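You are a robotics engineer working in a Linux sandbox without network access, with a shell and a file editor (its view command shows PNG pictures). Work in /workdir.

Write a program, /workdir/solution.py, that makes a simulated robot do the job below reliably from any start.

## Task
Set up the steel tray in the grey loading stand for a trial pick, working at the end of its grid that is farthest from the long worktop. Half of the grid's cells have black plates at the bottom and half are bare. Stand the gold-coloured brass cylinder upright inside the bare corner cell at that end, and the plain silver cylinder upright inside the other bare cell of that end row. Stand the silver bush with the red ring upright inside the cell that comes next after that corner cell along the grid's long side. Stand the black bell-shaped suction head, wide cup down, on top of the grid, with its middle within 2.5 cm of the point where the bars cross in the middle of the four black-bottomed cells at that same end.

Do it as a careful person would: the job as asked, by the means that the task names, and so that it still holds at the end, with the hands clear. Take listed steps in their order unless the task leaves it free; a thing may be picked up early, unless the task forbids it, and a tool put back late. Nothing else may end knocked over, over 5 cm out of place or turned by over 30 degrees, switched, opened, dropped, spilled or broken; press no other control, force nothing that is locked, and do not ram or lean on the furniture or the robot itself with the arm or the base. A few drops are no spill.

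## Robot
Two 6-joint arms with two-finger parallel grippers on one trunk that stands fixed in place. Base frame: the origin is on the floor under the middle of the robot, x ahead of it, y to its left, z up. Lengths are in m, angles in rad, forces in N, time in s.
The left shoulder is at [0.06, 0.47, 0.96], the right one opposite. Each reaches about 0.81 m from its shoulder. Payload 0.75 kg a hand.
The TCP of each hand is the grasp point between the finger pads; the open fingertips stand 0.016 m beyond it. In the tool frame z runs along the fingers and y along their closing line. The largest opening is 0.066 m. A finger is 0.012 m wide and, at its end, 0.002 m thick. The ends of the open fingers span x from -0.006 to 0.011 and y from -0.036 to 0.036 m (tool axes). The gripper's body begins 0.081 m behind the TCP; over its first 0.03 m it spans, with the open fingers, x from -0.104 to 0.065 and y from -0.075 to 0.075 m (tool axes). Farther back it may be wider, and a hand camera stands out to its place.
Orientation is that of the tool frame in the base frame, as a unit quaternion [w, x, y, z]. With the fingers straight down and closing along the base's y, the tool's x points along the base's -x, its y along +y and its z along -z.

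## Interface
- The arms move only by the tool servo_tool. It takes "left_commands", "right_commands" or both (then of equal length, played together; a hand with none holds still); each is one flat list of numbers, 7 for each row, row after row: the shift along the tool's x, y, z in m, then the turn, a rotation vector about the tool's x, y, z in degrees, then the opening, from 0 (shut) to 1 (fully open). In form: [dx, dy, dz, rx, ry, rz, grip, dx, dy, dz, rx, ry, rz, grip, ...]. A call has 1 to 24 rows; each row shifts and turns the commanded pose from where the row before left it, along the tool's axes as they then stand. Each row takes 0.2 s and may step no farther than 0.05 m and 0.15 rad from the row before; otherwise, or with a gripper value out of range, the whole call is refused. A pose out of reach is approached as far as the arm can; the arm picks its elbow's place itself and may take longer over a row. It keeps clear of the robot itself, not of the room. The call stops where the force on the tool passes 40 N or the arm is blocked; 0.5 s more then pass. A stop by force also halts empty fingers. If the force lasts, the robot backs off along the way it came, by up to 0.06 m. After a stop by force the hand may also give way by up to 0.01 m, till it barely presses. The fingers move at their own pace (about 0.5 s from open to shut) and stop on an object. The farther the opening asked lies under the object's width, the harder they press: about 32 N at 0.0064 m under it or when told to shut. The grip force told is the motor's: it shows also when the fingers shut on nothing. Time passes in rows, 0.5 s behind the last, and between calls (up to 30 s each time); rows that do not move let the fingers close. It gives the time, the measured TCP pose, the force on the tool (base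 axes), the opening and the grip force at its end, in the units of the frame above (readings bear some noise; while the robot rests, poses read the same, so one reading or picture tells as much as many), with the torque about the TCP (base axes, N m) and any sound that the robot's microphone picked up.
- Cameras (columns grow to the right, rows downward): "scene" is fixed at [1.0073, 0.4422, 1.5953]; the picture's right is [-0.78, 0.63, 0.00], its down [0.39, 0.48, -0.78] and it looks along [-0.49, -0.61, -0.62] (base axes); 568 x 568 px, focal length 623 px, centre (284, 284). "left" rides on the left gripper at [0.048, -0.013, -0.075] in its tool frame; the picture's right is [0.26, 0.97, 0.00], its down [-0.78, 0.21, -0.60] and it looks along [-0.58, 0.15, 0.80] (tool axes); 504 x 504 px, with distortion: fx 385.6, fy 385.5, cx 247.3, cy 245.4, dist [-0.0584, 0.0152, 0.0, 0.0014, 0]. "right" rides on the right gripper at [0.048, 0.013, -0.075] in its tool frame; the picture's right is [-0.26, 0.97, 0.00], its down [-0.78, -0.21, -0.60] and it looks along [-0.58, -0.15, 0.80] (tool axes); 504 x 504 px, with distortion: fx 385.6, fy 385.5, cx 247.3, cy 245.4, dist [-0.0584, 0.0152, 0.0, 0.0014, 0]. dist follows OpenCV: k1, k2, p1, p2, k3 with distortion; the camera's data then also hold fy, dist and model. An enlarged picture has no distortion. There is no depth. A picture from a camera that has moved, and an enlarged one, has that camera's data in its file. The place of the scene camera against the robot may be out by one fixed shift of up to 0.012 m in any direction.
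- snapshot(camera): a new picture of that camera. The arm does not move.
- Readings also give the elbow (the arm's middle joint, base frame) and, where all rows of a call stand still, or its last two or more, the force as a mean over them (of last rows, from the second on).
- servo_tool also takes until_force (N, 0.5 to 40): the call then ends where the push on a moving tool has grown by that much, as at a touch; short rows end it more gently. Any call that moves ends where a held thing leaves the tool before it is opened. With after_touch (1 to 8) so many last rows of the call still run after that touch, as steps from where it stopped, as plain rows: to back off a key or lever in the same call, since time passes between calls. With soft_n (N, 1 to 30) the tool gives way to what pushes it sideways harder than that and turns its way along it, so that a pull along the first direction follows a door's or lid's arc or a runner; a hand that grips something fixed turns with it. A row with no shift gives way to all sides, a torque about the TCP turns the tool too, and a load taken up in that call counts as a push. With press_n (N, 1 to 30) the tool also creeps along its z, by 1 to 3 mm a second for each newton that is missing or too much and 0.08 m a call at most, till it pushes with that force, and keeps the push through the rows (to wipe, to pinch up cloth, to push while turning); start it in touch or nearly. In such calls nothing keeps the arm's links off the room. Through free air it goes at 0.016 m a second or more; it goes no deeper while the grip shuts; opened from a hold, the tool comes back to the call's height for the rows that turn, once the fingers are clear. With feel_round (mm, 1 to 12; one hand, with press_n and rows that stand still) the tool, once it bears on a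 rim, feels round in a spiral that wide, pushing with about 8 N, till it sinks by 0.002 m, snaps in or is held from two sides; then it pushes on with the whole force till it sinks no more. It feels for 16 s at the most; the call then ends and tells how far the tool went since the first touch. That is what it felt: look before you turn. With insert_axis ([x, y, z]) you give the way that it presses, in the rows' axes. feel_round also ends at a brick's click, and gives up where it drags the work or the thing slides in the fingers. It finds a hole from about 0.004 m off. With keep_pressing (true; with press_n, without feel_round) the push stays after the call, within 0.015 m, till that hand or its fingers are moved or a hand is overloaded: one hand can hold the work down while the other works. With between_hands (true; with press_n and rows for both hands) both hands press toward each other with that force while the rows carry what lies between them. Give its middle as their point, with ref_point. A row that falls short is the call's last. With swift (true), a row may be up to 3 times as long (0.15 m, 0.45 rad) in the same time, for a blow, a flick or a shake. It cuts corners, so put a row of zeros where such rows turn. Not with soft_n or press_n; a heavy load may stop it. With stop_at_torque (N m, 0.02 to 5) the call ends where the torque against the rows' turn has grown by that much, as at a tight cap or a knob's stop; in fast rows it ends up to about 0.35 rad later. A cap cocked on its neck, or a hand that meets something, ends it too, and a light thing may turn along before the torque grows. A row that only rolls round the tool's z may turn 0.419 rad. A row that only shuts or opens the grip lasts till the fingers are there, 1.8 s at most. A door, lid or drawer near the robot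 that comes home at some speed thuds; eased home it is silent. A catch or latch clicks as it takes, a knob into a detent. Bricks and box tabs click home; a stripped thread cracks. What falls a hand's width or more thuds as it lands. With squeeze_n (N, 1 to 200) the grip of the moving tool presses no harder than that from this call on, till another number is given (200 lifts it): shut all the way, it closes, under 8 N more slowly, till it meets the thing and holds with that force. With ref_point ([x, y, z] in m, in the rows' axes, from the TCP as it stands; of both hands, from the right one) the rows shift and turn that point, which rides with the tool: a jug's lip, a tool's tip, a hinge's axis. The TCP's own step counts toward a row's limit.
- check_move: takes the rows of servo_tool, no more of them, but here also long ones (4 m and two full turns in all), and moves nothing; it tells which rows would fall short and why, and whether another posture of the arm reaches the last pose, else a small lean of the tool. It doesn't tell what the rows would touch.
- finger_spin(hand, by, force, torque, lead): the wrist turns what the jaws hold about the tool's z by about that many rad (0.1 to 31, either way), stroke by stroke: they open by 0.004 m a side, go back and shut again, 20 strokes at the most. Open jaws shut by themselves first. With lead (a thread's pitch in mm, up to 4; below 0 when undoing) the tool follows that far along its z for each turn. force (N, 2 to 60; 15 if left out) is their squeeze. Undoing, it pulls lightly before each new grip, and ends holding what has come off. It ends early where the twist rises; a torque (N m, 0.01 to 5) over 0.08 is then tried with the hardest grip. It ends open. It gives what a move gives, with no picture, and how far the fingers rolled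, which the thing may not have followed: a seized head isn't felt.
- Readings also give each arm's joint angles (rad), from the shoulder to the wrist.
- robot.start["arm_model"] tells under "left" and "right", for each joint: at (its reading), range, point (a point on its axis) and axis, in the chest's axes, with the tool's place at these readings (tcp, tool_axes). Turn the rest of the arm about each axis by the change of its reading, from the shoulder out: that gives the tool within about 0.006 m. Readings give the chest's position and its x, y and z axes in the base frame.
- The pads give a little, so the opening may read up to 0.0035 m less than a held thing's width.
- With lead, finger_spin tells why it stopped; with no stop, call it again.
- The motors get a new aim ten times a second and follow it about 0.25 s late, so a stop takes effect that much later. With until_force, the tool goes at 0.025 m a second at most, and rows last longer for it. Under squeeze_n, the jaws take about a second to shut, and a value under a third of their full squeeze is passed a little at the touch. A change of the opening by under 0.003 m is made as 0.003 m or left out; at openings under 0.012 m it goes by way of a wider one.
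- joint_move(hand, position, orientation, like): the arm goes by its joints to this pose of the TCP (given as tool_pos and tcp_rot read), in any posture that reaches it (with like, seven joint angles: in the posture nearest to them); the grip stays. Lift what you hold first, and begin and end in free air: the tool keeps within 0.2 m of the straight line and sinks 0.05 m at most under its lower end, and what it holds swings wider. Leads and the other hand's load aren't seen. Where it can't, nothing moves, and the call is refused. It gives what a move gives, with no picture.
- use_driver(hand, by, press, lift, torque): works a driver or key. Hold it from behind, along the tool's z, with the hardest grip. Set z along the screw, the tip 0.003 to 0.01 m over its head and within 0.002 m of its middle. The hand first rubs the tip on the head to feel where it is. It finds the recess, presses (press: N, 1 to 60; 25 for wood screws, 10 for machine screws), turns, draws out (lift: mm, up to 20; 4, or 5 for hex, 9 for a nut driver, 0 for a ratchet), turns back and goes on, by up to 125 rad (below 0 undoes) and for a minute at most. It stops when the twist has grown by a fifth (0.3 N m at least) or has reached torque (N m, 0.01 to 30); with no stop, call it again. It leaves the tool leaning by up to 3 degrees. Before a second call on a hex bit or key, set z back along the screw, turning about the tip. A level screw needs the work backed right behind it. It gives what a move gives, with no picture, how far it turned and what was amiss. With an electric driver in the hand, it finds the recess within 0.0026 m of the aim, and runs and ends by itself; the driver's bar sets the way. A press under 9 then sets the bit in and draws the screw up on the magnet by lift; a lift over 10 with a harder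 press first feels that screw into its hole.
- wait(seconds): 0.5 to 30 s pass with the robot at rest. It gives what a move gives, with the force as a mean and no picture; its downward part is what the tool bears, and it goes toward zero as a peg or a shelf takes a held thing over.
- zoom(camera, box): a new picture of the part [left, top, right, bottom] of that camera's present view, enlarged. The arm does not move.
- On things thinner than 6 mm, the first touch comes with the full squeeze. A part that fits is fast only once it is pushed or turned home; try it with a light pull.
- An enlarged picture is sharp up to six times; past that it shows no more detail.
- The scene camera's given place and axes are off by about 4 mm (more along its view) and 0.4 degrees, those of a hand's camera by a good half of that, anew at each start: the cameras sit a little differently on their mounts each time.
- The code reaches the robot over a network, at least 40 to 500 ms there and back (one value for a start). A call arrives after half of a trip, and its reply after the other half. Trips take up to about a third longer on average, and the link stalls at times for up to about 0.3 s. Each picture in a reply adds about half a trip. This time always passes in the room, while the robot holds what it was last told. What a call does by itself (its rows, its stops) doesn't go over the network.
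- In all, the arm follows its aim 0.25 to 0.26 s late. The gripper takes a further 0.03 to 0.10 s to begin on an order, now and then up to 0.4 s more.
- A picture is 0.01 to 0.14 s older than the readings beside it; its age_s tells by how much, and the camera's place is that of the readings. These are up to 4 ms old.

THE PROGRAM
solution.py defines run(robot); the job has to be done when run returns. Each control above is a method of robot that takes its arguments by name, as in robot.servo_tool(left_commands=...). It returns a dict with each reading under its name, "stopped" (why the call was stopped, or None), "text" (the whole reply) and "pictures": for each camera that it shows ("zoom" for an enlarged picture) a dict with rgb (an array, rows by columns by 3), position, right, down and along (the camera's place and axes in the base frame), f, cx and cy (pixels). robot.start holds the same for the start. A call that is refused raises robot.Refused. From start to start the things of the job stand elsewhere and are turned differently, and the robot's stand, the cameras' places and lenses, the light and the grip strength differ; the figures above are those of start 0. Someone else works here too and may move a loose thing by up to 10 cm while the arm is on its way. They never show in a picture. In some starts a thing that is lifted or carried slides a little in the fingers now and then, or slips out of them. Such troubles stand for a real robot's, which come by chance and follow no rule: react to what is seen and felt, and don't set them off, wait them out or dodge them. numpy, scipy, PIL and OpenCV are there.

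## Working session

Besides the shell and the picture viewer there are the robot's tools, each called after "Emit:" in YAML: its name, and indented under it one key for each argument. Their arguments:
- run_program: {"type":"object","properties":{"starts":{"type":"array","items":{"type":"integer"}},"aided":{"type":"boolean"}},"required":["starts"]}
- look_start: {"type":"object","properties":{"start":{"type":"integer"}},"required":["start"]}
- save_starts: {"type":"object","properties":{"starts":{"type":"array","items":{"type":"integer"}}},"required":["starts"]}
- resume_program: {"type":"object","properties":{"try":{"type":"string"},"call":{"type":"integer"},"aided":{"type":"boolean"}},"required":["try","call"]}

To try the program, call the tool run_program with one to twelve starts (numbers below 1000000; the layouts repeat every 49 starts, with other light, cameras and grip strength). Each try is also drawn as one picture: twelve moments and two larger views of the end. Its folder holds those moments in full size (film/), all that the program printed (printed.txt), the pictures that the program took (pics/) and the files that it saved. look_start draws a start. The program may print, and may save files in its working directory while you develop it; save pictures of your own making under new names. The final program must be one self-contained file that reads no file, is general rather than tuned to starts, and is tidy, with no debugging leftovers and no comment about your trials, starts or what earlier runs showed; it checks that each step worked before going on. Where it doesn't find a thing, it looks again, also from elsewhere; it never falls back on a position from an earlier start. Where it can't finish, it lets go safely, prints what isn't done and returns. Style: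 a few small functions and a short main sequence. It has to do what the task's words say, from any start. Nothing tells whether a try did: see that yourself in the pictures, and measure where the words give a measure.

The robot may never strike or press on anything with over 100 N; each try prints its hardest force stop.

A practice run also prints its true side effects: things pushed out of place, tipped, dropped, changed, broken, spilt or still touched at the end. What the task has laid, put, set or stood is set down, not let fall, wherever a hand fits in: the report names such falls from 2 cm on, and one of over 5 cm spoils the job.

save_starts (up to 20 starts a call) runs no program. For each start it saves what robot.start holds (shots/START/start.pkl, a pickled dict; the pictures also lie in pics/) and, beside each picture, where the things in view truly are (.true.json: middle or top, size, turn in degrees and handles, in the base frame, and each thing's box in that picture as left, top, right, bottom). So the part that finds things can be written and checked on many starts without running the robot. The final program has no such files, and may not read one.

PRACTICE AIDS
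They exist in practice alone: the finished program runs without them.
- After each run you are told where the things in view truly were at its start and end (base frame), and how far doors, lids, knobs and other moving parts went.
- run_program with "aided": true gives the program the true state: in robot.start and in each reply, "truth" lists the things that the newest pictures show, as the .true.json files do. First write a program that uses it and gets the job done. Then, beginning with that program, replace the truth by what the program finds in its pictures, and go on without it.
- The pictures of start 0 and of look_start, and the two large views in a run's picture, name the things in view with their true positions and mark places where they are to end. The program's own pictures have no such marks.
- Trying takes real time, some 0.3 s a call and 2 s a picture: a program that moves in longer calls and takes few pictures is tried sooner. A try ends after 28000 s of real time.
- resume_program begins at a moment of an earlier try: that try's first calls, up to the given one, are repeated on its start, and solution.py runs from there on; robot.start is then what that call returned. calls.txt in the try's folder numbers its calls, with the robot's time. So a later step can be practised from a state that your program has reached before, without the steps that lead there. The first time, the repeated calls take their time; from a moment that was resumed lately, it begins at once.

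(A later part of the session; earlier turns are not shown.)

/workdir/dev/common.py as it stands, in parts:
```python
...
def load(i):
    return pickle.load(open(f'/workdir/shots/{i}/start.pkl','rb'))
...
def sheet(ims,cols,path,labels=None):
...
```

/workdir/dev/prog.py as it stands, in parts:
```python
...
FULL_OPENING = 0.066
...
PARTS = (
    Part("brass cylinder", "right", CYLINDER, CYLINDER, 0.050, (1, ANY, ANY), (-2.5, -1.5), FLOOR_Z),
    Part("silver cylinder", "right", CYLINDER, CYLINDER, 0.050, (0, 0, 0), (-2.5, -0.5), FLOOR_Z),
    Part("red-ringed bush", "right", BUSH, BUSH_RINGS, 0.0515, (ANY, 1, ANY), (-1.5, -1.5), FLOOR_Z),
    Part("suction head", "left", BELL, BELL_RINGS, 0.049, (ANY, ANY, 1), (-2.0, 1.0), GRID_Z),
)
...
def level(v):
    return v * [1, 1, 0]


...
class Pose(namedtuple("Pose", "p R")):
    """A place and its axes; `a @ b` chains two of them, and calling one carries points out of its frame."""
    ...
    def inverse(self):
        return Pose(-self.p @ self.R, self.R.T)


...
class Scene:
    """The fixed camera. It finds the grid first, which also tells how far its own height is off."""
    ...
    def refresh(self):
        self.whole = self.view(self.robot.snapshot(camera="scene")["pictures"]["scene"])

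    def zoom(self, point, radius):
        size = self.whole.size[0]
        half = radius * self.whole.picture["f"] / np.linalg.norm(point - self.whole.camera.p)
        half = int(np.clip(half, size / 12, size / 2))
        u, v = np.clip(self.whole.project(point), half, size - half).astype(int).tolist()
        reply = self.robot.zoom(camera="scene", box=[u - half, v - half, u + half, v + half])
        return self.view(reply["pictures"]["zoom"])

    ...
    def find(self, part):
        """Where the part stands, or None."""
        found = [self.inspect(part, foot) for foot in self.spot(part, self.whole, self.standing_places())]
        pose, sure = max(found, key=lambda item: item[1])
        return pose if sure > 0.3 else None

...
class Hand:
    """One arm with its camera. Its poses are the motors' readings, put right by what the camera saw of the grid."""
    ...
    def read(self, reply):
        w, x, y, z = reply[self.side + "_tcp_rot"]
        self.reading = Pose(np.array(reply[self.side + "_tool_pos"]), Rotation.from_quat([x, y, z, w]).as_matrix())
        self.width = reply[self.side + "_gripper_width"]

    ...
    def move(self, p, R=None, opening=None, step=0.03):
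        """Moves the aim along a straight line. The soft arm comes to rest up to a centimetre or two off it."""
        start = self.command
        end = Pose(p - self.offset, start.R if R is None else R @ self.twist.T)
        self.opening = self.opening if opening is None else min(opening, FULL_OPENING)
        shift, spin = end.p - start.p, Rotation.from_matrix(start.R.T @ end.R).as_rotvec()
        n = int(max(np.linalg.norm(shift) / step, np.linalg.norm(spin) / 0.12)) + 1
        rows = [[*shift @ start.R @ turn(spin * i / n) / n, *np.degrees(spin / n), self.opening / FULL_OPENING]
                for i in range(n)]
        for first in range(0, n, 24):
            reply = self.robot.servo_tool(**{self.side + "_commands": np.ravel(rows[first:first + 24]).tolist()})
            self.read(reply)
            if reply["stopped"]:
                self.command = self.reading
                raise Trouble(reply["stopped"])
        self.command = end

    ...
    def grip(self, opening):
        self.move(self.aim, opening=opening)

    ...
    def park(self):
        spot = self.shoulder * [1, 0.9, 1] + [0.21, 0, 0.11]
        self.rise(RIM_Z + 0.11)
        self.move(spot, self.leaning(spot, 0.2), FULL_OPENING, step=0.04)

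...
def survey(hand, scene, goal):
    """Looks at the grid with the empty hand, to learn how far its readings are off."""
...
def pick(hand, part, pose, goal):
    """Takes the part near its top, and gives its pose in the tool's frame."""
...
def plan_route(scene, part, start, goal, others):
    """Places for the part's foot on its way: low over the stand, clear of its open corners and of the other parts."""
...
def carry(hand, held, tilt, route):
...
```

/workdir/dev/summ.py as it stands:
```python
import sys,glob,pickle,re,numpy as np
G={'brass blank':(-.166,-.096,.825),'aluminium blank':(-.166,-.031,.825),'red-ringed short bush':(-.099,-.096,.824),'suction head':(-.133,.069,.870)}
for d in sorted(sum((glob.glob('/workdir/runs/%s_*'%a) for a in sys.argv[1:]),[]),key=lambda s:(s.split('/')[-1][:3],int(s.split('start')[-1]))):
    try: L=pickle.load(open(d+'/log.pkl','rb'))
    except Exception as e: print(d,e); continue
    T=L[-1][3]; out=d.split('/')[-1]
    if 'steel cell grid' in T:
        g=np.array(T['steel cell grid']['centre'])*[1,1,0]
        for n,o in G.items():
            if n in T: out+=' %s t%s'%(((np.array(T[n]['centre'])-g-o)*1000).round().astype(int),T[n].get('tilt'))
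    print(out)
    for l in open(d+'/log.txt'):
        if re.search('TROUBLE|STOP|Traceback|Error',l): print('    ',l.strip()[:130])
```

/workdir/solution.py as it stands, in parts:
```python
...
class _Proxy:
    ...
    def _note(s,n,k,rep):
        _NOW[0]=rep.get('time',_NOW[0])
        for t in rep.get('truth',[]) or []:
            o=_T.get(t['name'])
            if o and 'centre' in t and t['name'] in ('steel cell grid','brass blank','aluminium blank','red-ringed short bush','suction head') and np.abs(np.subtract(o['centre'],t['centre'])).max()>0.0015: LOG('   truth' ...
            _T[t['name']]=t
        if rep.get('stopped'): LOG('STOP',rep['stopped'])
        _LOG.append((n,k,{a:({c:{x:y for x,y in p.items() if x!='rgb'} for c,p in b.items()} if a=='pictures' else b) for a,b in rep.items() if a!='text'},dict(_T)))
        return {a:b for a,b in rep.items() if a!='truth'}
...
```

```bash
cd /workdir && python3 dev/summ.py 014 | cut -c1-110; grep -B3 STOP runs/014_start{11,16,17}/log.txt | cut -c10-130 | grep -v STOP; echo; grep -h "grid\|finger\|held\|inhand" runs/014_start19/log.txt | cut -c1-120; grep -h "grid\|finger\|held\|inhand" runs/012_start8/log.txt | cut -c1-120 | head -6
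```

```text
014_start0 [0 2 0] t0 [1 0 0] t0 [1 0 0] t0 [ 3 -4  0] t0
     129.5 #92 TROUBLE red-ringed bush it is not where it was expected
014_start11 [0 1 0] t0 [1 1 0] t0 [2 1 0] t0 [ 4 -5  0] t0
     43.5 #26 STOP stopped in row 1 (right hand): the held thing left the tool; the commanded pose is now the 
     43.5 #27 TROUBLE brass cylinder stopped in row 1 (right hand): the held thing left the tool; the commande
     61.3 #39 TROUBLE brass cylinder it is not where it was expected
014_start14 [ 1 -1  0] t0 [2 0 0] t0 [3 1 0] t0 [ 6 -4  0] t0
     28.9 #19 TROUBLE brass cylinder it is not where it was expected
014_start15 [0 1 0] t0 [-1  1  0] t0 [1 1 0] t0 [ 0 -5  0] t0
014_start16 [1 1 0] t0 [ 3 -1  0] t0 [2 1 0] t0 [ 3 -5  0] t0
     46.7 #26 STOP stopped in row 2 (right hand): the held thing left the tool; the commanded pose is now the 
     46.7 #27 TROUBLE brass cylinder stopped in row 2 (right hand): the held thing left the tool; the commande
014_start17 [4 2 0] t0 [ -11 -145   24] t86 [-2  3  0] t0 [-45  30 -35] t180
     88.3 #66 STOP stopped in row 3 (right hand): the held thing left the tool; the commanded pose is now the 
     88.3 #67 TROUBLE silver cylinder stopped in row 3 (right hand): the held thing left the tool; the command
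     170.1 #130 STOP stopped in row 3 (left hand): the held thing left the tool; the commanded pose is now the
     170.1 #131 TROUBLE suction head stopped in row 3 (left hand): the held thing left the tool; the commanded
014_start18 [4 1 0] t0 [4 1 0] t0 [ 4 -1  0] t0 [ 5 -6  0] t0
014_start19 [ 4 -5  0] t0 [11 10  0] t0 [ 3 -3  0] t0 [ 2 -3  0] t0
     71.4 #55 TROUBLE silver cylinder it is not where it was expected
014_start20 [-2  1  0] t0 [-2  2  0] t0 [3 3 0] t0 [ 2 -6  0] t0
014_start21 [0 2 0] t0 [-1  2  0] t0 [2 2 0] t0 [ 2 -5  0] t0
     126.8 #97 TROUBLE red-ringed bush it is not where it was expected
014_start22 [4 0 0] t0 [ 4 -1  0] t0 [7 0 0] t0 [ 3 -4  0] t0
     27.4 #16 TROUBLE brass cylinder it is not where it was expected
014_start23 [1 0 0] t0 [1 0 0] t0 [4 0 0] t0 [ 3 -5  0] t0
start11/log.txt-  39.5 #25 sight brass cylinder [-1.8 -0.2  0.1] [1.229 0.454] 0.6313 1
start11/log.txt-  39.5 #25 held [ 2.5 -0.4 -0.5] 0.0346
start11/log.txt-  42.2 #25    truth brass bla [0.334, -0.171, 0.89] 0

start16/log.txt-  42.1 #25 held [ 2.9 -0.3 -2.1] 0.0344
start16/log.txt-  45.0 #25    truth brass bla [0.302, -0.279, 0.913] 2
start16/log.txt-  46.7 #26    truth brass bla [0.299, -0.277, 0.89] 0

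start17/log.txt-  85.8 #64    truth aluminium [0.559, -0.244, 0.898] 2
start17/log.txt-  86.6 #65    truth aluminium [0.559, -0.245, 0.906] 2
start17/log.txt-  88.3 #66    truth aluminium [0.571, -0.176, 0.849] 86

start17/log.txt- 168.2 #129    truth suction h [0.552, 0.245, 0.915] 0
start17/log.txt- 168.2 #130 carry [-1.3  2.8  2.7] [0.551 0.241 0.88 ] -0.001319
start17/log.txt- 170.1 #130    truth suction h [0.584, 0.096, 0.839] 156

   4.4 #5 scene grid [ 0.685 -0.005  0.838] 0.6218
  20.3 #15 fingers [-0.9  0.5  2.1] 0.6836
  20.3 #15 grid [ -9.9 -10.8  -4.5] [-3.132  1.255  0.632] 0.6904
  31.6 #23 held [ 2.8 -0.2 -2. ] 0.0347
  40.1 #30 inhand [ 1.4  0.6 -0.5] 0.7031
  40.1 #30 grid [ 2.1 -2.7  2.1] [-0.217  0.604 -0.096] 0.5768
  92.7 #71 held [-12.3  -0.1   5. ] 0.0332
 106.8 #83 inhand [-2.2  0.3  0.7] 0.6694
 106.8 #83 grid [ 3.3 -4.6 -0.9] [1.988 0.167 1.243] 0.6872
 144.3 #114 held [ 1.6  0.2 -0.9] 0.0252
 156.6 #124 inhand [ 0.4  0.7 -1. ] 0.5529
 156.6 #124 grid [-1.   7.   1.8] [-1.1   -0.359 -0.791] 0.4567
 183.2 #145 fingers [ 0.4 -1.1 -2.8] 0.5441
 183.2 #145 grid [-13.3  -3.5  -3.5] [ 1.266 -0.723 -4.965] 0.5669
 194.9 #153 held [ 0.3  0.3 -1.3] 0.0557
 204.1 #161 inhand [-3.   0.6  1.2] 0.4974
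 204.1 #161 grid [-0.7  3.   4. ] [-0.215  0.041  0.015] 0.5546
   4.6 #5 scene grid [0.742 0.001 0.846] 0.6098
  26.4 #15 fingers [ 1.1 -1.4  0.3] 0.5158
  26.4 #15 grid [-2.6  2.6 -5.5] [ 2.081 -0.333 -1.128] 0.5168
  42.9 #25 held [ 0.5 -0.5 -1.3] 0.0346
  58.8 #35 inhand [14.   1.8  8.6] 0.7765
  58.8 #35 grid [-0.2  0.6  2.8] [ 0.048  0.628 -0.258] 0.4943
```

```bash
cd /workdir && sed -n 5,200p runs/014_start19/log.txt | grep -v "carry\|down" | cut -c1-125 | sed -n 1,75p
```

```text
   4.4 #11 inspect red-ringed bush [ 0.494 -0.292  0.86 ] 0.397 1
   4.4 #12 inspect brass cylinder [ 0.417 -0.26   0.86 ] 0.7794 1
  20.3 #15 fingers [-0.9  0.5  2.1] 0.6836
  20.3 #15 grid [ -9.9 -10.8  -4.5] [-3.132  1.255  0.632] 0.6904
  25.8 #18 sight brass cylinder [ 4.   4.9 -1.4] [52.7 13.6] 0.6818 1
  27.9 #20 sight brass cylinder [-1.   0.8 -0.3] [ 0.376 -0.632] 0.6904 1
  30.1 #21 miss [-0.7 -0.3 -0.2] 22
  31.6 #23 sight brass cylinder [ 0.1 -1.   0.4] [-1.008 -1.193] 0.7579 1
  31.6 #23 held [ 2.8 -0.2 -2. ] 0.0347
  33.6 #23    truth brass bla [0.428, -0.254, 0.903] 3
  34.4 #24    truth brass bla [0.429, -0.253, 0.91] 3
  35.9 #25    truth brass bla [0.456, -0.217, 0.912] 1
  37.1 #26    truth brass bla [0.482, -0.182, 0.91] 1
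  38.5 #27    truth brass bla [0.505, -0.143, 0.891] 1
  40.1 #28    truth brass bla [0.535, -0.103, 0.889] 1
  40.1 #30 inhand [ 1.4  0.6 -0.5] 0.7031
  40.1 #30 grid [ 2.1 -2.7  2.1] [-0.217  0.604 -0.096] 0.5768
  42.2 #30    truth brass bla [0.533, -0.096, 0.884] 1
  43.4 #31    truth brass bla [0.531, -0.098, 0.865] 1
  44.4 #32    truth brass bla [0.53, -0.099, 0.854] 1
  45.4 #33    truth brass bla [0.532, -0.1, 0.842] 1
  46.4 #34    truth brass bla [0.532, -0.1, 0.829] 1
  47.1 #35    truth brass bla [0.532, -0.101, 0.825] 0
  47.1 #36 touch [-2.  -0.2  0.7] -0.0005779
  47.9 #37 touch [-0.9  0.2  0.6] 0.003422
  48.7 #38 touch [0.4 0.9 0.4] 0.007222
  54.4 #44 sight brass cylinder [ 2.1 -0.1 -0.9] [1.33  0.701] 0.6322 1
  60.5 #49 inspect red-ringed bush [ 0.494 -0.292  0.86 ] 0.401 1
  60.5 #50 inspect silver cylinder [ 0.697 -0.285  0.86 ] 0.7192 1
  60.5 #51 inspect silver cylinder [0.453 0.233 0.86 ] 0.3213 0.9693
  60.5 #52 inspect silver cylinder [ 0.527 -0.272  0.86 ] 0.2385 1
  71.4 #53    truth aluminium [0.759, -0.271, 0.89] 0
  71.4 #54    truth aluminium [0.768, -0.269, 0.89] 0
  71.4 #55 sight silver cylinder [ 6.5  8.1 21.4] [ 3.017 -0.19 ] 0.3216 1
  71.4 #55 TROUBLE silver cylinder it is not where it was expected
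  73.3 #55    truth aluminium [0.773, -0.269, 0.89] 0
  77.1 #60 inspect red-ringed bush [ 0.494 -0.292  0.86 ] 0.4143 1
  77.1 #61 inspect silver cylinder [ 0.763 -0.276  0.86 ] 0.7469 1
  86.1 #64 sight silver cylinder [-2.2  5.9  0.8] [-1.013 -0.558] 0.7615 1
  88.1 #66 sight silver cylinder [ 0.5 -1.2  0.1] [-1.063 -0.49 ] 0.7715 1
  91.7 #69 miss [7.5 2.6 2. ] 42
  92.7 #69    truth aluminium [0.776, -0.268, 0.89] 0
  92.7 #71 sight silver cylinder [7.3 1.2 0.9] [-1.638 -0.521] 0.716 1
  92.7 #71 held [-12.3  -0.1   5. ] 0.0332
  94.5 #71    truth aluminium [0.774, -0.268, 0.89] 0
  95.5 #72    truth aluminium [0.771, -0.268, 0.89] 0
  97.3 #74    truth aluminium [0.765, -0.27, 0.893] 0
  98.4 #75    truth aluminium [0.753, -0.235, 0.903] 2
  99.8 #76    truth aluminium [0.712, -0.206, 0.906] 0
 101.2 #77    truth aluminium [0.678, -0.172, 0.909] 1
 102.6 #78    truth aluminium [0.64, -0.14, 0.89] 1
 104.0 #79    truth aluminium [0.608, -0.106, 0.905] 1
 105.3 #80    truth aluminium [0.572, -0.073, 0.903] 1
 106.8 #81    truth aluminium [0.537, -0.039, 0.904] 1
 106.8 #83 inhand [-2.2  0.3  0.7] 0.6694
 106.8 #83 grid [ 3.3 -4.6 -0.9] [1.988 0.167 1.243] 0.6872
 109.1 #83    truth aluminium [0.533, -0.033, 0.903] 2
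 110.4 #84    truth aluminium [0.535, -0.033, 0.89] 3
 111.8 #85    truth aluminium [0.535, -0.034, 0.865] 3
 112.8 #86    truth aluminium [0.535, -0.036, 0.853] 3
 113.8 #87    truth aluminium [0.536, -0.036, 0.84] 3
 114.8 #88    truth aluminium [0.538, -0.036, 0.832] 4
 115.7 #90 touch [3.9 3.8 7.3] -0.03242
 116.5 #91 touch [4.4 5.2 6.7] -0.02912
 117.5 #91    truth aluminium [0.543, -0.026, 0.826] 4
 119.3 #92    truth aluminium [0.545, -0.025, 0.825] 0
 119.3 #92    truth brass bla [0.536, -0.102, 0.825] 0
 120.7 #93    truth aluminium [0.543, -0.026, 0.825] 0
 120.7 #93    truth brass bla [0.536, -0.106, 0.825] 0
 120.7 #93    truth steel cel [0.696, -0.005, 0.817] 0
 124.7 #99 sight silver cylinder [ 2.1 12.2  0.8] [-0.104 -1.349] 0.5043 1
 131.0 #104 inspect red-ringed bush [ 0.494 -0.292  0.86 ] 0.4144 1
 136.9 #107 sight red-ringed bush [ 0.8 -1.9  0.3] [-0.052  0.151] 0.541 1
 139.3 #109 sight red-ringed bush [ 0.8 -2.   0.6] [1.146 0.851] 0.6307 1
 143.3 #112 miss [-2.3 -1.1 -0.7] 26
```

```bash
cd /workdir && python3 - <<'E'
import pickle,numpy as np
L=pickle.load(open('runs/014_start19/log.pkl','rb'))
print(L[0][2]['arm_model']['right'])
base=set(L[20][2])|set(L[21][2])
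for k in range(62,90):
    n,kw,r,T=L[k]
    ex={a:b for a,b in r.items() if a not in base}
    if ex: print(k,n,ex)
print(L[21][2].keys())
E
python3 dev/t9.py runs/014_start19 62 76 | cut -c1-70
```

```text
{'at': [0.69551, 0.08063, 0.0, 1.43134, -0.00052, 1.63974, 0.69359], 'range': [[-3.05433, 3.05433], [-1.81514, 1.22173], [0.0, 0.0], [0.03491, 3.10669], [-3.05433, 3.05433], [-1.8326, 2.19911], [-3.05433, 3.05433]], 'point': [[0.06, -0.47, -0.0481], [0.06, -0.47, 0.0], [0.06, -0.47, 0.0], [0.1241, -0.4165, 0.2942], [0.2774, -0.2886, 0.306], [0.3541, -0.2246, 0.3119], [0.3533, -0.2253, 0.2071]], 'axis': [[0.0, 0.0, 1.0], [-0.6407, 0.7678, 0.0], [0.0, 0.0, 0.0], [-0.6407, 0.7678, 0.0], [0.7664, 0.6396, 0.0588], [-0.6407, 0.7678, -0.0006], [-0.0073, -0.0069, -1.0]], 'slides': [False, False, False, False, False, False, False], 'tcp': [0.3527, -0.226, 0.1121], 'tool_axes': [[-1.0, -0.001, 0.0065], [-0.001, 1.0, -0.0068], [-0.0065, -0.0069, -1.0]]}
63 snapshot {'taken': ''}
65 snapshot {'taken': ''}
66 servo_tool {'right hand out of reach, approached as far as the arm can': 'row 3 (row 3: the arm is stretched; short by 0.009 m and 0.0 rad)'}
67 servo_tool {'right hand out of reach, approached as far as the arm can': 'row 1 (row 1: the arm is stretched; short by 0.008 m and 0.0 rad)'}
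68 servo_tool {'right hand out of reach, approached as far as the arm can': 'row 1 (row 1: the arm is stretched; short by 0.008 m and 0.0 rad)'}
70 snapshot {'taken': ''}
71 servo_tool {'right hand out of reach, approached as far as the arm can': 'row 1 (row 1: the arm is stretched; short by 0.008 m and 0.0 rad)'}
73 servo_tool {'right hand out of reach, approached as far as the arm can': 'row 1 (row 1: the arm is stretched; short by 0.01 m and 0.0 rad)'}
74 servo_tool {'right hand out of reach, approached as far as the arm can': 'row 2 (row 2: the arm is stretched; short by 0.009 m and 0.0 rad)'}
82 snapshot {'taken': ''}
dict_keys(['stopped', 'time', 'left_tool_pos', 'left_tcp_rot', 'left_contact_force', 'left_mean force', 'left_wrist_torque', 'left_gripper_width', 'left_grip_force', 'left_joint angles', 'left_elbow', 'right_tool_pos', 'right_tcp_rot', 'right_contact_force', 'right_mean force', 'right_wrist_torque', 'right_gripper_width', 'right_grip_force', 'right_joint angles', 'right_elbow', "right joints allow a turn about the tool's z of", 'chest position', 'chest axes', 'truth', 'pictures'])
62 r w54 move [ 24   7 -45] err [-1.9  0.4  1.8] dq [  -4  145 -128   
64 r w54 move [ 21  12 -22] err [ 0.3 -2.1  1.2] dq [   5  173 -247   
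66 r w54 move [ 19   7 -22] err [-7.2 -4.9 -2.4] dq [   0  204 -330   
67 r w54 move [8 3 2] err [-14.8  -7.6  -4.4] dq [ 0  2  0 -3 -5  2] e
68 r w54 move [7 3 2] err [-22.2 -10.2  -6.4] dq [0 0 0 0 0 0] eq [   
69 r w33 move [0 0 0] err [-20.4  -9.7  -6.5] dq [  2  12 -21  -2  -4 
71 r w33 move [ 2  1 22] err [-23.5 -10.6 -26. ] dq [  0 -15  21  -2  
72 r w33 move [ 0  0 14] err [-26.8 -11.  -42.7] dq [  0  15 -30   2  
73 r w33 move [ 0  0 17] err [-27.2 -11.  -59. ] dq [ 0 -5  7  0 -2  0
74 r w33 move [ 0  0 16] err [-29.7 -12.1 -58.3] dq [  2 -49  42  -2  
75 r w33 move [-25  31  -1] err [-27.6 -10.3 -70.5] dq [  51 -162  359
76 r w33 move [-38  31  12] err [-28.3 -11.6 -72.3] dq [  61 -154  253
```

```bash
cd /workdir && cat > dev/drop.py <<'E'

import pickle
def LOG(*a): pass
TN={'brass cylinder':'brass blank','silver cylinder':'aluminium blank','red-ringed bush':'red-ringed short bush','suction head':'suction head'}
def run(robot):
    hands = {side: Hand(robot, side) for side in ("left", "right")}
    for hand in hands.values(): hand.park()
    scene = Scene(robot); out=[]
    rng=np.random.default_rng(int(abs(robot.start['left_tool_pos'][0])*1e5))
    try:
      for k, part in enumerate(PARTS):
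        hand, goal = hands[part.side], scene.goal(part)
        for attempt in range(2):
            try:
                scene.refresh(); before=scene.whole.picture
                others = [scene.find(other) for other in PARTS[k + 1:] if other.side == part.side]
                others = [other.p for other in others if other] + [scene.goal(other) for other in PARTS[:k]]
                pose = scene.find(part)
                if not pose: break
                if not hand.surveyed: survey(hand, scene, goal)
                held, tilt = pick(hand, part, pose, goal)
                route=plan_route(scene, part, (hand.pose @ held).p, goal, others)
                loc=scene.grid.inverse()(np.array(route))
                off=[i for i in range(1,len(route)) if loc[i,0]>-0.345 and abs(loc[i,1])<0.235]
                i=int(rng.choice(off[:3]))
                carry(hand, held, tilt, route[:i])
                by=route[i]-(hand.pose@held).p
                rows=[[*by@hand.command.R/4,0,0,0,0] for _ in range(4)]
                for r in rows[int(rng.integers(0,3)):]: r[6]=min(1,(hand.width+0.004)/0.066)
                r=robot.servo_tool(**{hand.side+'_commands':np.ravel(rows).tolist()}); hand.read(r)
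                hand.command=hand.reading if r['stopped'] else Pose(hand.command.p+by,hand.command.R)
                hand.grip(FULL_OPENING); hand.park()
                r=robot.snapshot(camera='scene'); t=[t for t in r['truth'] if t['name']==TN[part.name]]
                rec=dict(part=k,before=before,after=r['pictures']['scene'],truth=t and t[0],grid=(scene.grid.p,scene.grid.R),shift=scene.shift,was=pose.p,drop=route[i],all=r['truth'])
                if t:
                    g=[x for x in r['truth'] if x['name']=='steel cell grid'][0]
                    c=np.array(t[0]['centre'])+level(scene.grid.p-g['centre'])
                    rec['zoom']=scene.zoom(c,0.07).picture
                    print(part.name[:5],(np.array(t[0]['centre'])-level(np.array(g['centre']))).round(3),t[0]['tilt'])
                else: print(part.name[:5],'unseen')
                out.append(rec)
                break
            except Trouble as trouble:
                hand.grip(FULL_OPENING); hand.park()
    finally: pickle.dump(out,open('drops.pkl','wb'))
E
cat dev/prog.py dev/drop.py > solution.py
```

```text
(no output)
```

Emit:
run_program:
  starts: [24,25,26,28,29,30,33,35,44,45]
  aided: true

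```text
start 24: the program ran to its end; ended at 152 s after 104 calls; force stops 0; side effects: suction head tipped; blank tipped; bush tipped; suction head was dropped, not set down; bush was dropped, not set down; red-ringed short bush was let fall 5 cm into its place; picture: runs/015_start24/film.png
truly, at the start (base frame, m): red-ringed short bush middle [0.475, -0.296, 0.889], turned -25.0 degrees; second outer open grid cell top [0.599, -0.148, 0.795], turned 90.0 degrees; aluminium blank middle [0.608, -0.341, 0.89], turned -45.0 degrees; brass blank middle [0.312, -0.209, 0.89], turned 62.0 degrees; first outer open grid cell top [0.532, -0.148, 0.795], turned 90.0 degrees; suction head middle [0.477, 0.22, 0.89], turned -93.0 degrees; steel cell grid middle [0.698, -0.052, 0.817], turned 90.0 degrees; vent button middle [0.477, 0.22, 0.922], slid to -0.0 (shut 0.0, open 0.003); black nest plate middle [0.599, 0.013, 0.8], turned 90.0 degrees
truly, at the end (base frame, m): red-ringed short bush middle [0.528, -0.234, 0.854], turned -11.0 degrees; second outer open grid cell top [0.599, -0.148, 0.795], turned 90.0 degrees; aluminium blank middle [0.62, -0.225, 0.852], turned 2.0 degrees; brass blank middle [0.453, -0.129, 0.862], turned 57.0 degrees; suction head middle [0.523, 0.053, 0.835], turned 121.0 degrees; steel cell grid middle [0.698, -0.051, 0.817], turned 90.0 degrees; disc deburrer plug middle [0.657, 0.603, 0.912], turned 90.0 degrees
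truly, parts that move: vent button slides from 0 (shut) to 3 (open) mm: -0 at the start, -0 to -0 on the way, -0 at the end; sliding carrier plate slides from 0 (shut) to 240 (open) mm: 0 at the start, 0 to 0 on the way, 0 at the end
brass [-0.245 -0.077  0.862] 0
silve [-0.106 -0.161  0.853] 75
red-r [-0.17  -0.183  0.854] 79
sucti [-0.175  0.104  0.835] 180

start 25: the program ran to its end; ended at 136 s after 101 calls; force stops 0; side effects: blank tipped; bush tipped; brass tipped; brass was dropped, not set down; bush was dropped, not set down; red-ringed short bush was let fall 6 cm into its place; picture: runs/015_start25/film.png
truly, at the start (base frame, m): red-ringed short bush middle [0.413, -0.274, 0.889], turned -139.0 degrees; second outer open grid cell top [0.599, -0.098, 0.795], turned 90.0 degrees; aluminium blank middle [0.643, -0.239, 0.89], turned 74.0 degrees; brass blank middle [0.338, -0.174, 0.89], turned 108.0 degrees; first outer open grid cell top [0.532, -0.098, 0.795], turned 90.0 degrees; suction head middle [0.533, 0.268, 0.89], turned -141.0 degrees; steel cell grid middle [0.698, -0.002, 0.817], turned 90.0 degrees; vent button middle [0.533, 0.268, 0.922], slid to -0.0 (shut 0.0, open 0.003); black nest plate middle [0.599, 0.063, 0.8], turned 90.0 degrees
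truly, at the end (base frame, m): red-ringed short bush middle [0.524, -0.178, 0.847], turned -179.0 degrees; second outer open grid cell top [0.599, -0.098, 0.795], turned 90.0 degrees; aluminium blank middle [0.625, -0.168, 0.853], turned 74.0 degrees; brass blank middle [0.444, -0.068, 0.849], turned 91.0 degrees; first outer open grid cell top [0.532, -0.098, 0.795], turned 90.0 degrees; suction head middle [0.551, 0.168, 0.865], turned -149.0 degrees; steel cell grid middle [0.699, -0.001, 0.817], turned 90.0 degrees; vent button middle [0.551, 0.176, 0.896], slid to -0.0 (shut 0.0, open 0.003)
truly, parts that move: vent button slides from 0 (shut) to 3 (open) mm: -0 at the start, -0 to -0 on the way, -0 at the end; sliding carrier plate slides from 0 (shut) to 240 (open) mm: 0 at the start, 0 to 0.1 on the way, 0.1 at the end
brass [-0.256 -0.067  0.849] 90
silve [-0.075 -0.167  0.853] 77
red-r [-0.175 -0.177  0.847] 90
sucti [-0.148  0.169  0.865] 14

start 26: the program ran to its end; ended at 191 s after 122 calls; force stops 0; side effects: suction head tipped; blank tipped; bush tipped; bush was dropped, not set down; red-ringed short bush was let fall 5 cm into its place; suction head was let fall 4 cm into its place; picture: runs/015_start26/film.png
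truly, at the start (base frame, m): red-ringed short bush middle [0.426, -0.291, 0.889], turned 115.0 degrees; second outer open grid cell top [0.599, -0.098, 0.795], turned 90.0 degrees; aluminium blank middle [0.514, -0.251, 0.89], turned -20.0 degrees; brass blank middle [0.345, -0.203, 0.89], turned 71.0 degrees; suction head middle [0.43, 0.247, 0.89], turned -179.0 degrees; steel cell grid middle [0.698, -0.001, 0.817], turned 90.0 degrees; vent button middle [0.43, 0.247, 0.922], slid to -0.0 (shut 0.0, open 0.003); black nest plate middle [0.599, 0.064, 0.8], turned 90.0 degrees
truly, at the end (base frame, m): red-ringed short bush middle [0.527, -0.182, 0.854], turned -176.0 degrees; second outer open grid cell top [0.599, -0.098, 0.795], turned 90.0 degrees; aluminium blank middle [0.567, -0.243, 0.877], turned -101.0 degrees; brass blank middle [0.455, -0.08, 0.862], turned 72.0 degrees; suction head middle [0.559, 0.164, 0.863], turned -146.0 degrees; steel cell grid middle [0.698, -0.001, 0.817], turned 90.0 degrees
truly, parts that move: vent button slides from 0 (shut) to 3 (open) mm: -0 at the start, -0 to -0 on the way, -0 at the end; sliding carrier plate slides from 0 (shut) to 240 (open) mm: 0 at the start, 0 to 0 on the way, 0 at the end
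brass [-0.243 -0.079  0.862] 0
silve [-0.221 -0.273  0.878] 90
red-r [-0.171 -0.181  0.854] 80
sucti [-0.139  0.165  0.863] 77

start 28: the program ran to its end; ended at 141 s after 100 calls; force stops 0; side effects: suction head tipped; blank was dropped, not set down; red-ringed short bush was let fall 2 cm into its place; suction head was let fall 4 cm into its place; picture: runs/015_start28/film.png
truly, at the start (base frame, m): red-ringed short bush middle [0.483, -0.27, 0.889], turned 12.0 degrees; second outer open grid cell top [0.599, -0.098, 0.795], turned 90.0 degrees; aluminium blank middle [0.627, -0.268, 0.89], turned -142.0 degrees; first inner open grid cell top [0.532, -0.033, 0.795], turned 90.0 degrees; brass blank middle [0.408, -0.261, 0.89], turned -173.0 degrees; first outer open grid cell top [0.532, -0.098, 0.795], turned 90.0 degrees; suction head middle [0.494, 0.275, 0.89], turned 33.0 degrees; steel cell grid middle [0.698, -0.002, 0.817], turned 90.0 degrees; vent button middle [0.494, 0.275, 0.922], slid to -0.0 (shut 0.0, open 0.003); black nest plate middle [0.599, 0.063, 0.8], turned 90.0 degrees
truly, at the end (base frame, m): red-ringed short bush middle [0.468, -0.282, 0.889], turned 14.0 degrees; second outer open grid cell top [0.599, -0.098, 0.795], turned 90.0 degrees; aluminium blank middle [0.585, -0.174, 0.861], turned -134.0 degrees; first inner open grid cell top [0.532, -0.033, 0.795], turned 90.0 degrees; brass blank middle [0.324, -0.054, 0.89], turned -147.0 degrees; first outer open grid cell top [0.532, -0.098, 0.795], turned 90.0 degrees; suction head middle [0.54, 0.164, 0.863], turned 40.0 degrees; steel cell grid middle [0.698, -0.002, 0.817], turned 90.0 degrees
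truly, parts that move: vent button slides from 0 (shut) to 3 (open) mm: -0 at the start, -0 to -0 on the way, -0 at the end; sliding carrier plate slides from 0 (shut) to 240 (open) mm: 0 at the start, 0 to 0 on the way, 0 at the end
brass [-0.374 -0.052  0.89 ] 0
silve [-0.113 -0.173  0.861] 10
red-r [-0.23  -0.281  0.889] 0
sucti [-0.158  0.166  0.863] 77

start 29: the program ran to its end; ended at 150 s after 111 calls; force stops 0; side effects: bush tipped; bush was dropped, not set down; red-ringed short bush was let fall 6 cm into its place; picture: runs/015_start29/film.png
truly, at the start (base frame, m): red-ringed short bush middle [0.5, -0.299, 0.889], turned -111.0 degrees; second outer open grid cell top [0.599, -0.098, 0.795], turned 90.0 degrees; aluminium blank middle [0.646, -0.266, 0.89], turned -114.0 degrees; first inner open grid cell top [0.532, -0.033, 0.795], turned 90.0 degrees; brass blank middle [0.314, -0.173, 0.89], turned -106.0 degrees; first outer open grid cell top [0.532, -0.098, 0.795], turned 90.0 degrees; suction head middle [0.566, 0.249, 0.89], turned 76.0 degrees; steel cell grid middle [0.698, -0.001, 0.817], turned 90.0 degrees; vent button middle [0.566, 0.249, 0.922], slid to -0.0 (shut 0.0, open 0.003); black nest plate middle [0.599, 0.064, 0.8], turned 90.0 degrees
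truly, at the end (base frame, m): red-ringed short bush middle [0.546, -0.18, 0.846], turned 180.0 degrees; second outer open grid cell top [0.599, -0.098, 0.795], turned 90.0 degrees; aluminium blank middle [0.723, -0.233, 0.89], turned -123.0 degrees; first inner open grid cell top [0.532, -0.033, 0.795], turned 90.0 degrees; brass blank middle [0.447, -0.079, 0.862], turned -104.0 degrees; first outer open grid cell top [0.532, -0.098, 0.795], turned 90.0 degrees; suction head middle [0.563, 0.25, 0.89], turned 77.0 degrees; steel cell grid middle [0.698, -0.001, 0.817], turned 90.0 degrees; vent button middle [0.563, 0.25, 0.922], slid to -0.0 (shut 0.0, open 0.003)
truly, parts that move: vent button slides from 0 (shut) to 3 (open) mm: -0 at the start, -0 to -0 on the way, -0 at the end; sliding carrier plate slides from 0 (shut) to 240 (open) mm: 0 at the start, 0 to 0.1 on the way, 0.1 at the end
brass [-0.251 -0.078  0.862] 0
silve [ 0.025 -0.232  0.89 ] 0
red-r [-0.152 -0.179  0.846] 90
sucti [-0.135  0.251  0.89 ] 0

start 30: the program ran to its end; ended at 178 s after 117 calls; force stops 0; side effects: blank tipped; bush tipped; brass tipped; blank was dropped, not set down; bush was dropped, not set down; brass was dropped, not set down; picture: runs/015_start30/film.png
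truly, at the start (base frame, m): red-ringed short bush middle [0.432, -0.25, 0.889], turned -133.0 degrees; second outer open grid cell top [0.599, -0.098, 0.795], turned 90.0 degrees; aluminium blank middle [0.653, -0.3, 0.89], turned 7.0 degrees; first inner open grid cell top [0.532, -0.033, 0.795], turned 90.0 degrees; brass blank middle [0.29, -0.282, 0.89], turned -82.0 degrees; first outer open grid cell top [0.532, -0.098, 0.795], turned 90.0 degrees; suction head middle [0.564, 0.271, 0.89], turned 178.0 degrees; steel cell grid middle [0.698, -0.002, 0.817], turned 90.0 degrees; vent button middle [0.564, 0.271, 0.922], slid to -0.0 (shut 0.0, open 0.003); black nest plate middle [0.599, 0.063, 0.8], turned 90.0 degrees
truly, at the end (base frame, m): red-ringed short bush middle [0.515, -0.187, 0.847], turned -87.0 degrees; second outer open grid cell top [0.599, -0.098, 0.795], turned 90.0 degrees; aluminium blank middle [0.575, -0.175, 0.852], turned 1.0 degrees; first inner open grid cell top [0.532, -0.033, 0.795], turned 90.0 degrees; brass blank middle [0.423, -0.063, 0.848], turned -91.0 degrees; first outer open grid cell top [0.532, -0.098, 0.795], turned 90.0 degrees; suction head middle [0.568, 0.174, 0.864], turned 170.0 degrees; steel cell grid middle [0.698, -0.002, 0.817], turned 90.0 degrees; vent button middle [0.568, 0.181, 0.896], slid to -0.0 (shut 0.0, open 0.003)
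truly, parts that move: vent button slides from 0 (shut) to 3 (open) mm: -0 at the start, -0 to -0 on the way, -0 at the end; sliding carrier plate slides from 0 (shut) to 240 (open) mm: 0 at the start, 0 to 0.1 on the way, 0.1 at the end
brass [-0.275 -0.062  0.848] 86
silve [-0.123 -0.174  0.852] 79
red-r [-0.183 -0.186  0.847] 88
sucti [-0.13   0.176  0.864] 12

start 33: the program ran to its end; ended at 141 s after 100 calls; force stops 0; side effects: suction head was let fall 4 cm into its place; picture: runs/015_start33/film.png
truly, at the start (base frame, m): red-ringed short bush middle [0.377, -0.229, 0.889], turned 134.0 degrees; second outer open grid cell top [0.599, -0.048, 0.795], turned 90.0 degrees; aluminium blank middle [0.53, -0.204, 0.89], turned -135.0 degrees; first inner open grid cell top [0.532, 0.017, 0.795], turned 90.0 degrees; brass blank middle [0.303, -0.132, 0.89], turned -5.0 degrees; first outer open grid cell top [0.532, -0.048, 0.795], turned 90.0 degrees; suction head middle [0.571, 0.314, 0.89], turned -127.0 degrees; steel cell grid middle [0.698, 0.048, 0.817], turned 90.0 degrees; vent button middle [0.571, 0.314, 0.922], slid to -0.0 (shut 0.0, open 0.003); black nest plate middle [0.599, 0.113, 0.8], turned 90.0 degrees
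truly, at the end (base frame, m): red-ringed short bush middle [0.486, -0.208, 0.889], turned 129.0 degrees; second outer open grid cell top [0.599, -0.048, 0.795], turned 90.0 degrees; aluminium blank middle [0.535, -0.114, 0.862], turned -128.0 degrees; first inner open grid cell top [0.532, 0.017, 0.795], turned 90.0 degrees; brass blank middle [0.351, -0.003, 0.89], turned 3.0 degrees; first outer open grid cell top [0.532, -0.048, 0.795], turned 90.0 degrees; suction head middle [0.571, 0.215, 0.865], turned -138.0 degrees; steel cell grid middle [0.698, 0.048, 0.817], turned 90.0 degrees; vent button middle [0.571, 0.223, 0.897], slid to -0.0 (shut 0.0, open 0.003)
truly, parts that move: vent button slides from 0 (shut) to 3 (open) mm: -0 at the start, -0 to -0 on the way, -0 at the end; sliding carrier plate slides from 0 (shut) to 240 (open) mm: 0 at the start, 0 to 0 on the way, 0 at the end
brass [-0.347 -0.051  0.89 ] 0
silve [-0.163 -0.162  0.862] 0
red-r [-0.212 -0.256  0.889] 0
sucti [-0.127  0.167  0.865] 15

start 35: the program ran to its end; ended at 172 s after 118 calls; force stops 0; side effects: blank tipped; red-ringed short bush was let fall 4 cm into its place; suction head was let fall 2 cm into its place; picture: runs/015_start35/film.png
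truly, at the start (base frame, m): red-ringed short bush middle [0.343, -0.174, 0.889], turned 48.0 degrees; second outer open grid cell top [0.599, -0.048, 0.795], turned 90.0 degrees; aluminium blank middle [0.662, -0.231, 0.89], turned 67.0 degrees; first inner open grid cell top [0.532, 0.017, 0.795], turned 90.0 degrees; brass blank middle [0.29, -0.112, 0.89], turned 144.0 degrees; first outer open grid cell top [0.532, -0.048, 0.795], turned 90.0 degrees; suction head middle [0.4, 0.303, 0.89], turned 94.0 degrees; steel cell grid middle [0.698, 0.048, 0.817], turned 90.0 degrees; vent button middle [0.4, 0.303, 0.922], slid to -0.0 (shut 0.0, open 0.003); black nest plate middle [0.599, 0.113, 0.8], turned 90.0 degrees
truly, at the end (base frame, m): red-ringed short bush middle [0.545, -0.136, 0.859], turned 36.0 degrees; second outer open grid cell top [0.599, -0.048, 0.795], turned 90.0 degrees; aluminium blank middle [0.599, -0.144, 0.859], turned 60.0 degrees; first inner open grid cell top [0.532, 0.017, 0.795], turned 90.0 degrees; brass blank middle [0.431, -0.03, 0.861], turned 133.0 degrees; first outer open grid cell top [0.532, -0.048, 0.795], turned 90.0 degrees; suction head middle [0.538, 0.213, 0.866], turned 110.0 degrees; steel cell grid middle [0.698, 0.048, 0.817], turned 90.0 degrees; vent button middle [0.538, 0.222, 0.897], slid to -0.0 (shut 0.0, open 0.003)
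truly, parts that move: vent button slides from 0 (shut) to 3 (open) mm: -0 at the start, -0 to -0 on the way, -0 at the end; sliding carrier plate slides from 0 (shut) to 240 (open) mm: 0 at the start, 0 to 0 on the way, 0 at the end
brass [-0.267 -0.079  0.861] 9
silve [-0.099 -0.194  0.859] 58
red-r [-0.153 -0.185  0.859] 5
sucti [-0.16   0.165  0.866] 16

start 44: the program ran to its end; ended at 137 s after 105 calls; force stops 0; side effects: blank tipped; suction head was let fall 5 cm into its place; picture: runs/015_start44/film.png
truly, at the start (base frame, m): red-ringed short bush middle [0.504, -0.296, 0.889], turned -82.0 degrees; second outer open grid cell top [0.599, -0.098, 0.795], turned 90.0 degrees; aluminium blank middle [0.675, -0.291, 0.89], turned -33.0 degrees; brass blank middle [0.393, -0.284, 0.89], turned -134.0 degrees; first outer open grid cell top [0.532, -0.098, 0.795], turned 90.0 degrees; suction head middle [0.563, 0.244, 0.89], turned -5.0 degrees; steel cell grid middle [0.698, -0.002, 0.817], turned 90.0 degrees; vent button middle [0.563, 0.244, 0.922], slid to -0.0 (shut 0.0, open 0.003); black nest plate middle [0.599, 0.063, 0.8], turned 90.0 degrees
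truly, at the end (base frame, m): red-ringed short bush middle [0.527, -0.252, 0.889], turned -78.0 degrees; aluminium blank middle [0.642, -0.178, 0.849], turned -2.0 degrees; brass blank middle [0.335, -0.061, 0.89], turned -106.0 degrees; suction head middle [0.569, 0.166, 0.865], turned -14.0 degrees; steel cell grid middle [0.698, -0.001, 0.817], turned 90.0 degrees; vent button middle [0.569, 0.175, 0.897], slid to -0.0 (shut 0.0, open 0.003)
truly, parts that move: vent button slides from 0 (shut) to 3 (open) mm: -0 at the start, -0 to -0 on the way, -0 at the end; sliding carrier plate slides from 0 (shut) to 240 (open) mm: 0 at the start, 0 to 0 on the way, 0 at the end
brass [-0.363 -0.059  0.89 ] 0
silve [-0.056 -0.177  0.849] 86
red-r [-0.171 -0.251  0.889] 0
sucti [-0.129  0.167  0.865] 15

start 45: the program ran to its end; ended at 125 s after 96 calls; force stops 0; side effects: blank tipped; bush tipped; bush was dropped, not set down; red-ringed short bush was let fall 5 cm into its place; picture: runs/015_start45/film.png
truly, at the start (base frame, m): red-ringed short bush middle [0.491, -0.272, 0.889], turned 6.0 degrees; second outer open grid cell top [0.599, -0.098, 0.795], turned 90.0 degrees; aluminium blank middle [0.704, -0.266, 0.89], turned -168.0 degrees; brass blank middle [0.318, -0.225, 0.89], turned -147.0 degrees; first outer open grid cell top [0.532, -0.098, 0.795], turned 90.0 degrees; suction head middle [0.55, 0.27, 0.89], turned -141.0 degrees; steel cell grid middle [0.698, -0.002, 0.817], turned 90.0 degrees; vent button middle [0.55, 0.27, 0.922], slid to -0.0 (shut 0.0, open 0.003); black nest plate middle [0.599, 0.063, 0.8], turned 90.0 degrees
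truly, at the end (base frame, m): red-ringed short bush middle [0.558, -0.183, 0.854], turned -1.0 degrees; second outer open grid cell top [0.599, -0.098, 0.795], turned 90.0 degrees; aluminium blank middle [0.688, -0.178, 0.856], turned 178.0 degrees; brass blank middle [0.335, -0.056, 0.89], turned -135.0 degrees; first outer open grid cell top [0.532, -0.098, 0.795], turned 90.0 degrees; suction head middle [0.549, 0.272, 0.89], turned -141.0 degrees; steel cell grid middle [0.698, -0.001, 0.817], turned 90.0 degrees; vent button middle [0.549, 0.272, 0.922], slid to -0.0 (shut 0.0, open 0.003)
truly, parts that move: vent button slides from 0 (shut) to 3 (open) mm: -0 at the start, -0 to -0 on the way, -0 at the end; sliding carrier plate slides from 0 (shut) to 240 (open) mm: 0 at the start, 0 to 0 on the way, -0 at the end
brass [-0.363 -0.054  0.89 ] 0
silve [-0.01  -0.177  0.856] 104
red-r [-0.14  -0.182  0.854] 79
sucti [-0.149  0.273  0.89 ] 0
```

```bash
cd /workdir/dev && cat > d1.py <<'E'
from common import *
D=[]
for d in sorted(glob.glob('/workdir/runs/015_*')):
    for r in pickle.load(open(d+'/drops.pkl','rb')): r['start']=int(d.split('start')[-1]); D.append(r)
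if __name__=='__main__':
    S=[r for r in D if r['truth'] and r['truth']['tilt']>3]
    sheet([cv2.resize(r['zoom']['rgb'],(250,250),interpolation=cv2.INTER_AREA) for r in S],7,'/workdir/view/a.png',['%d t%d'%(r['start'],r['truth']['tilt']) for r in S])
    print(len(D),len(S))
E
python3 d1.py
```

```text
40 26
```

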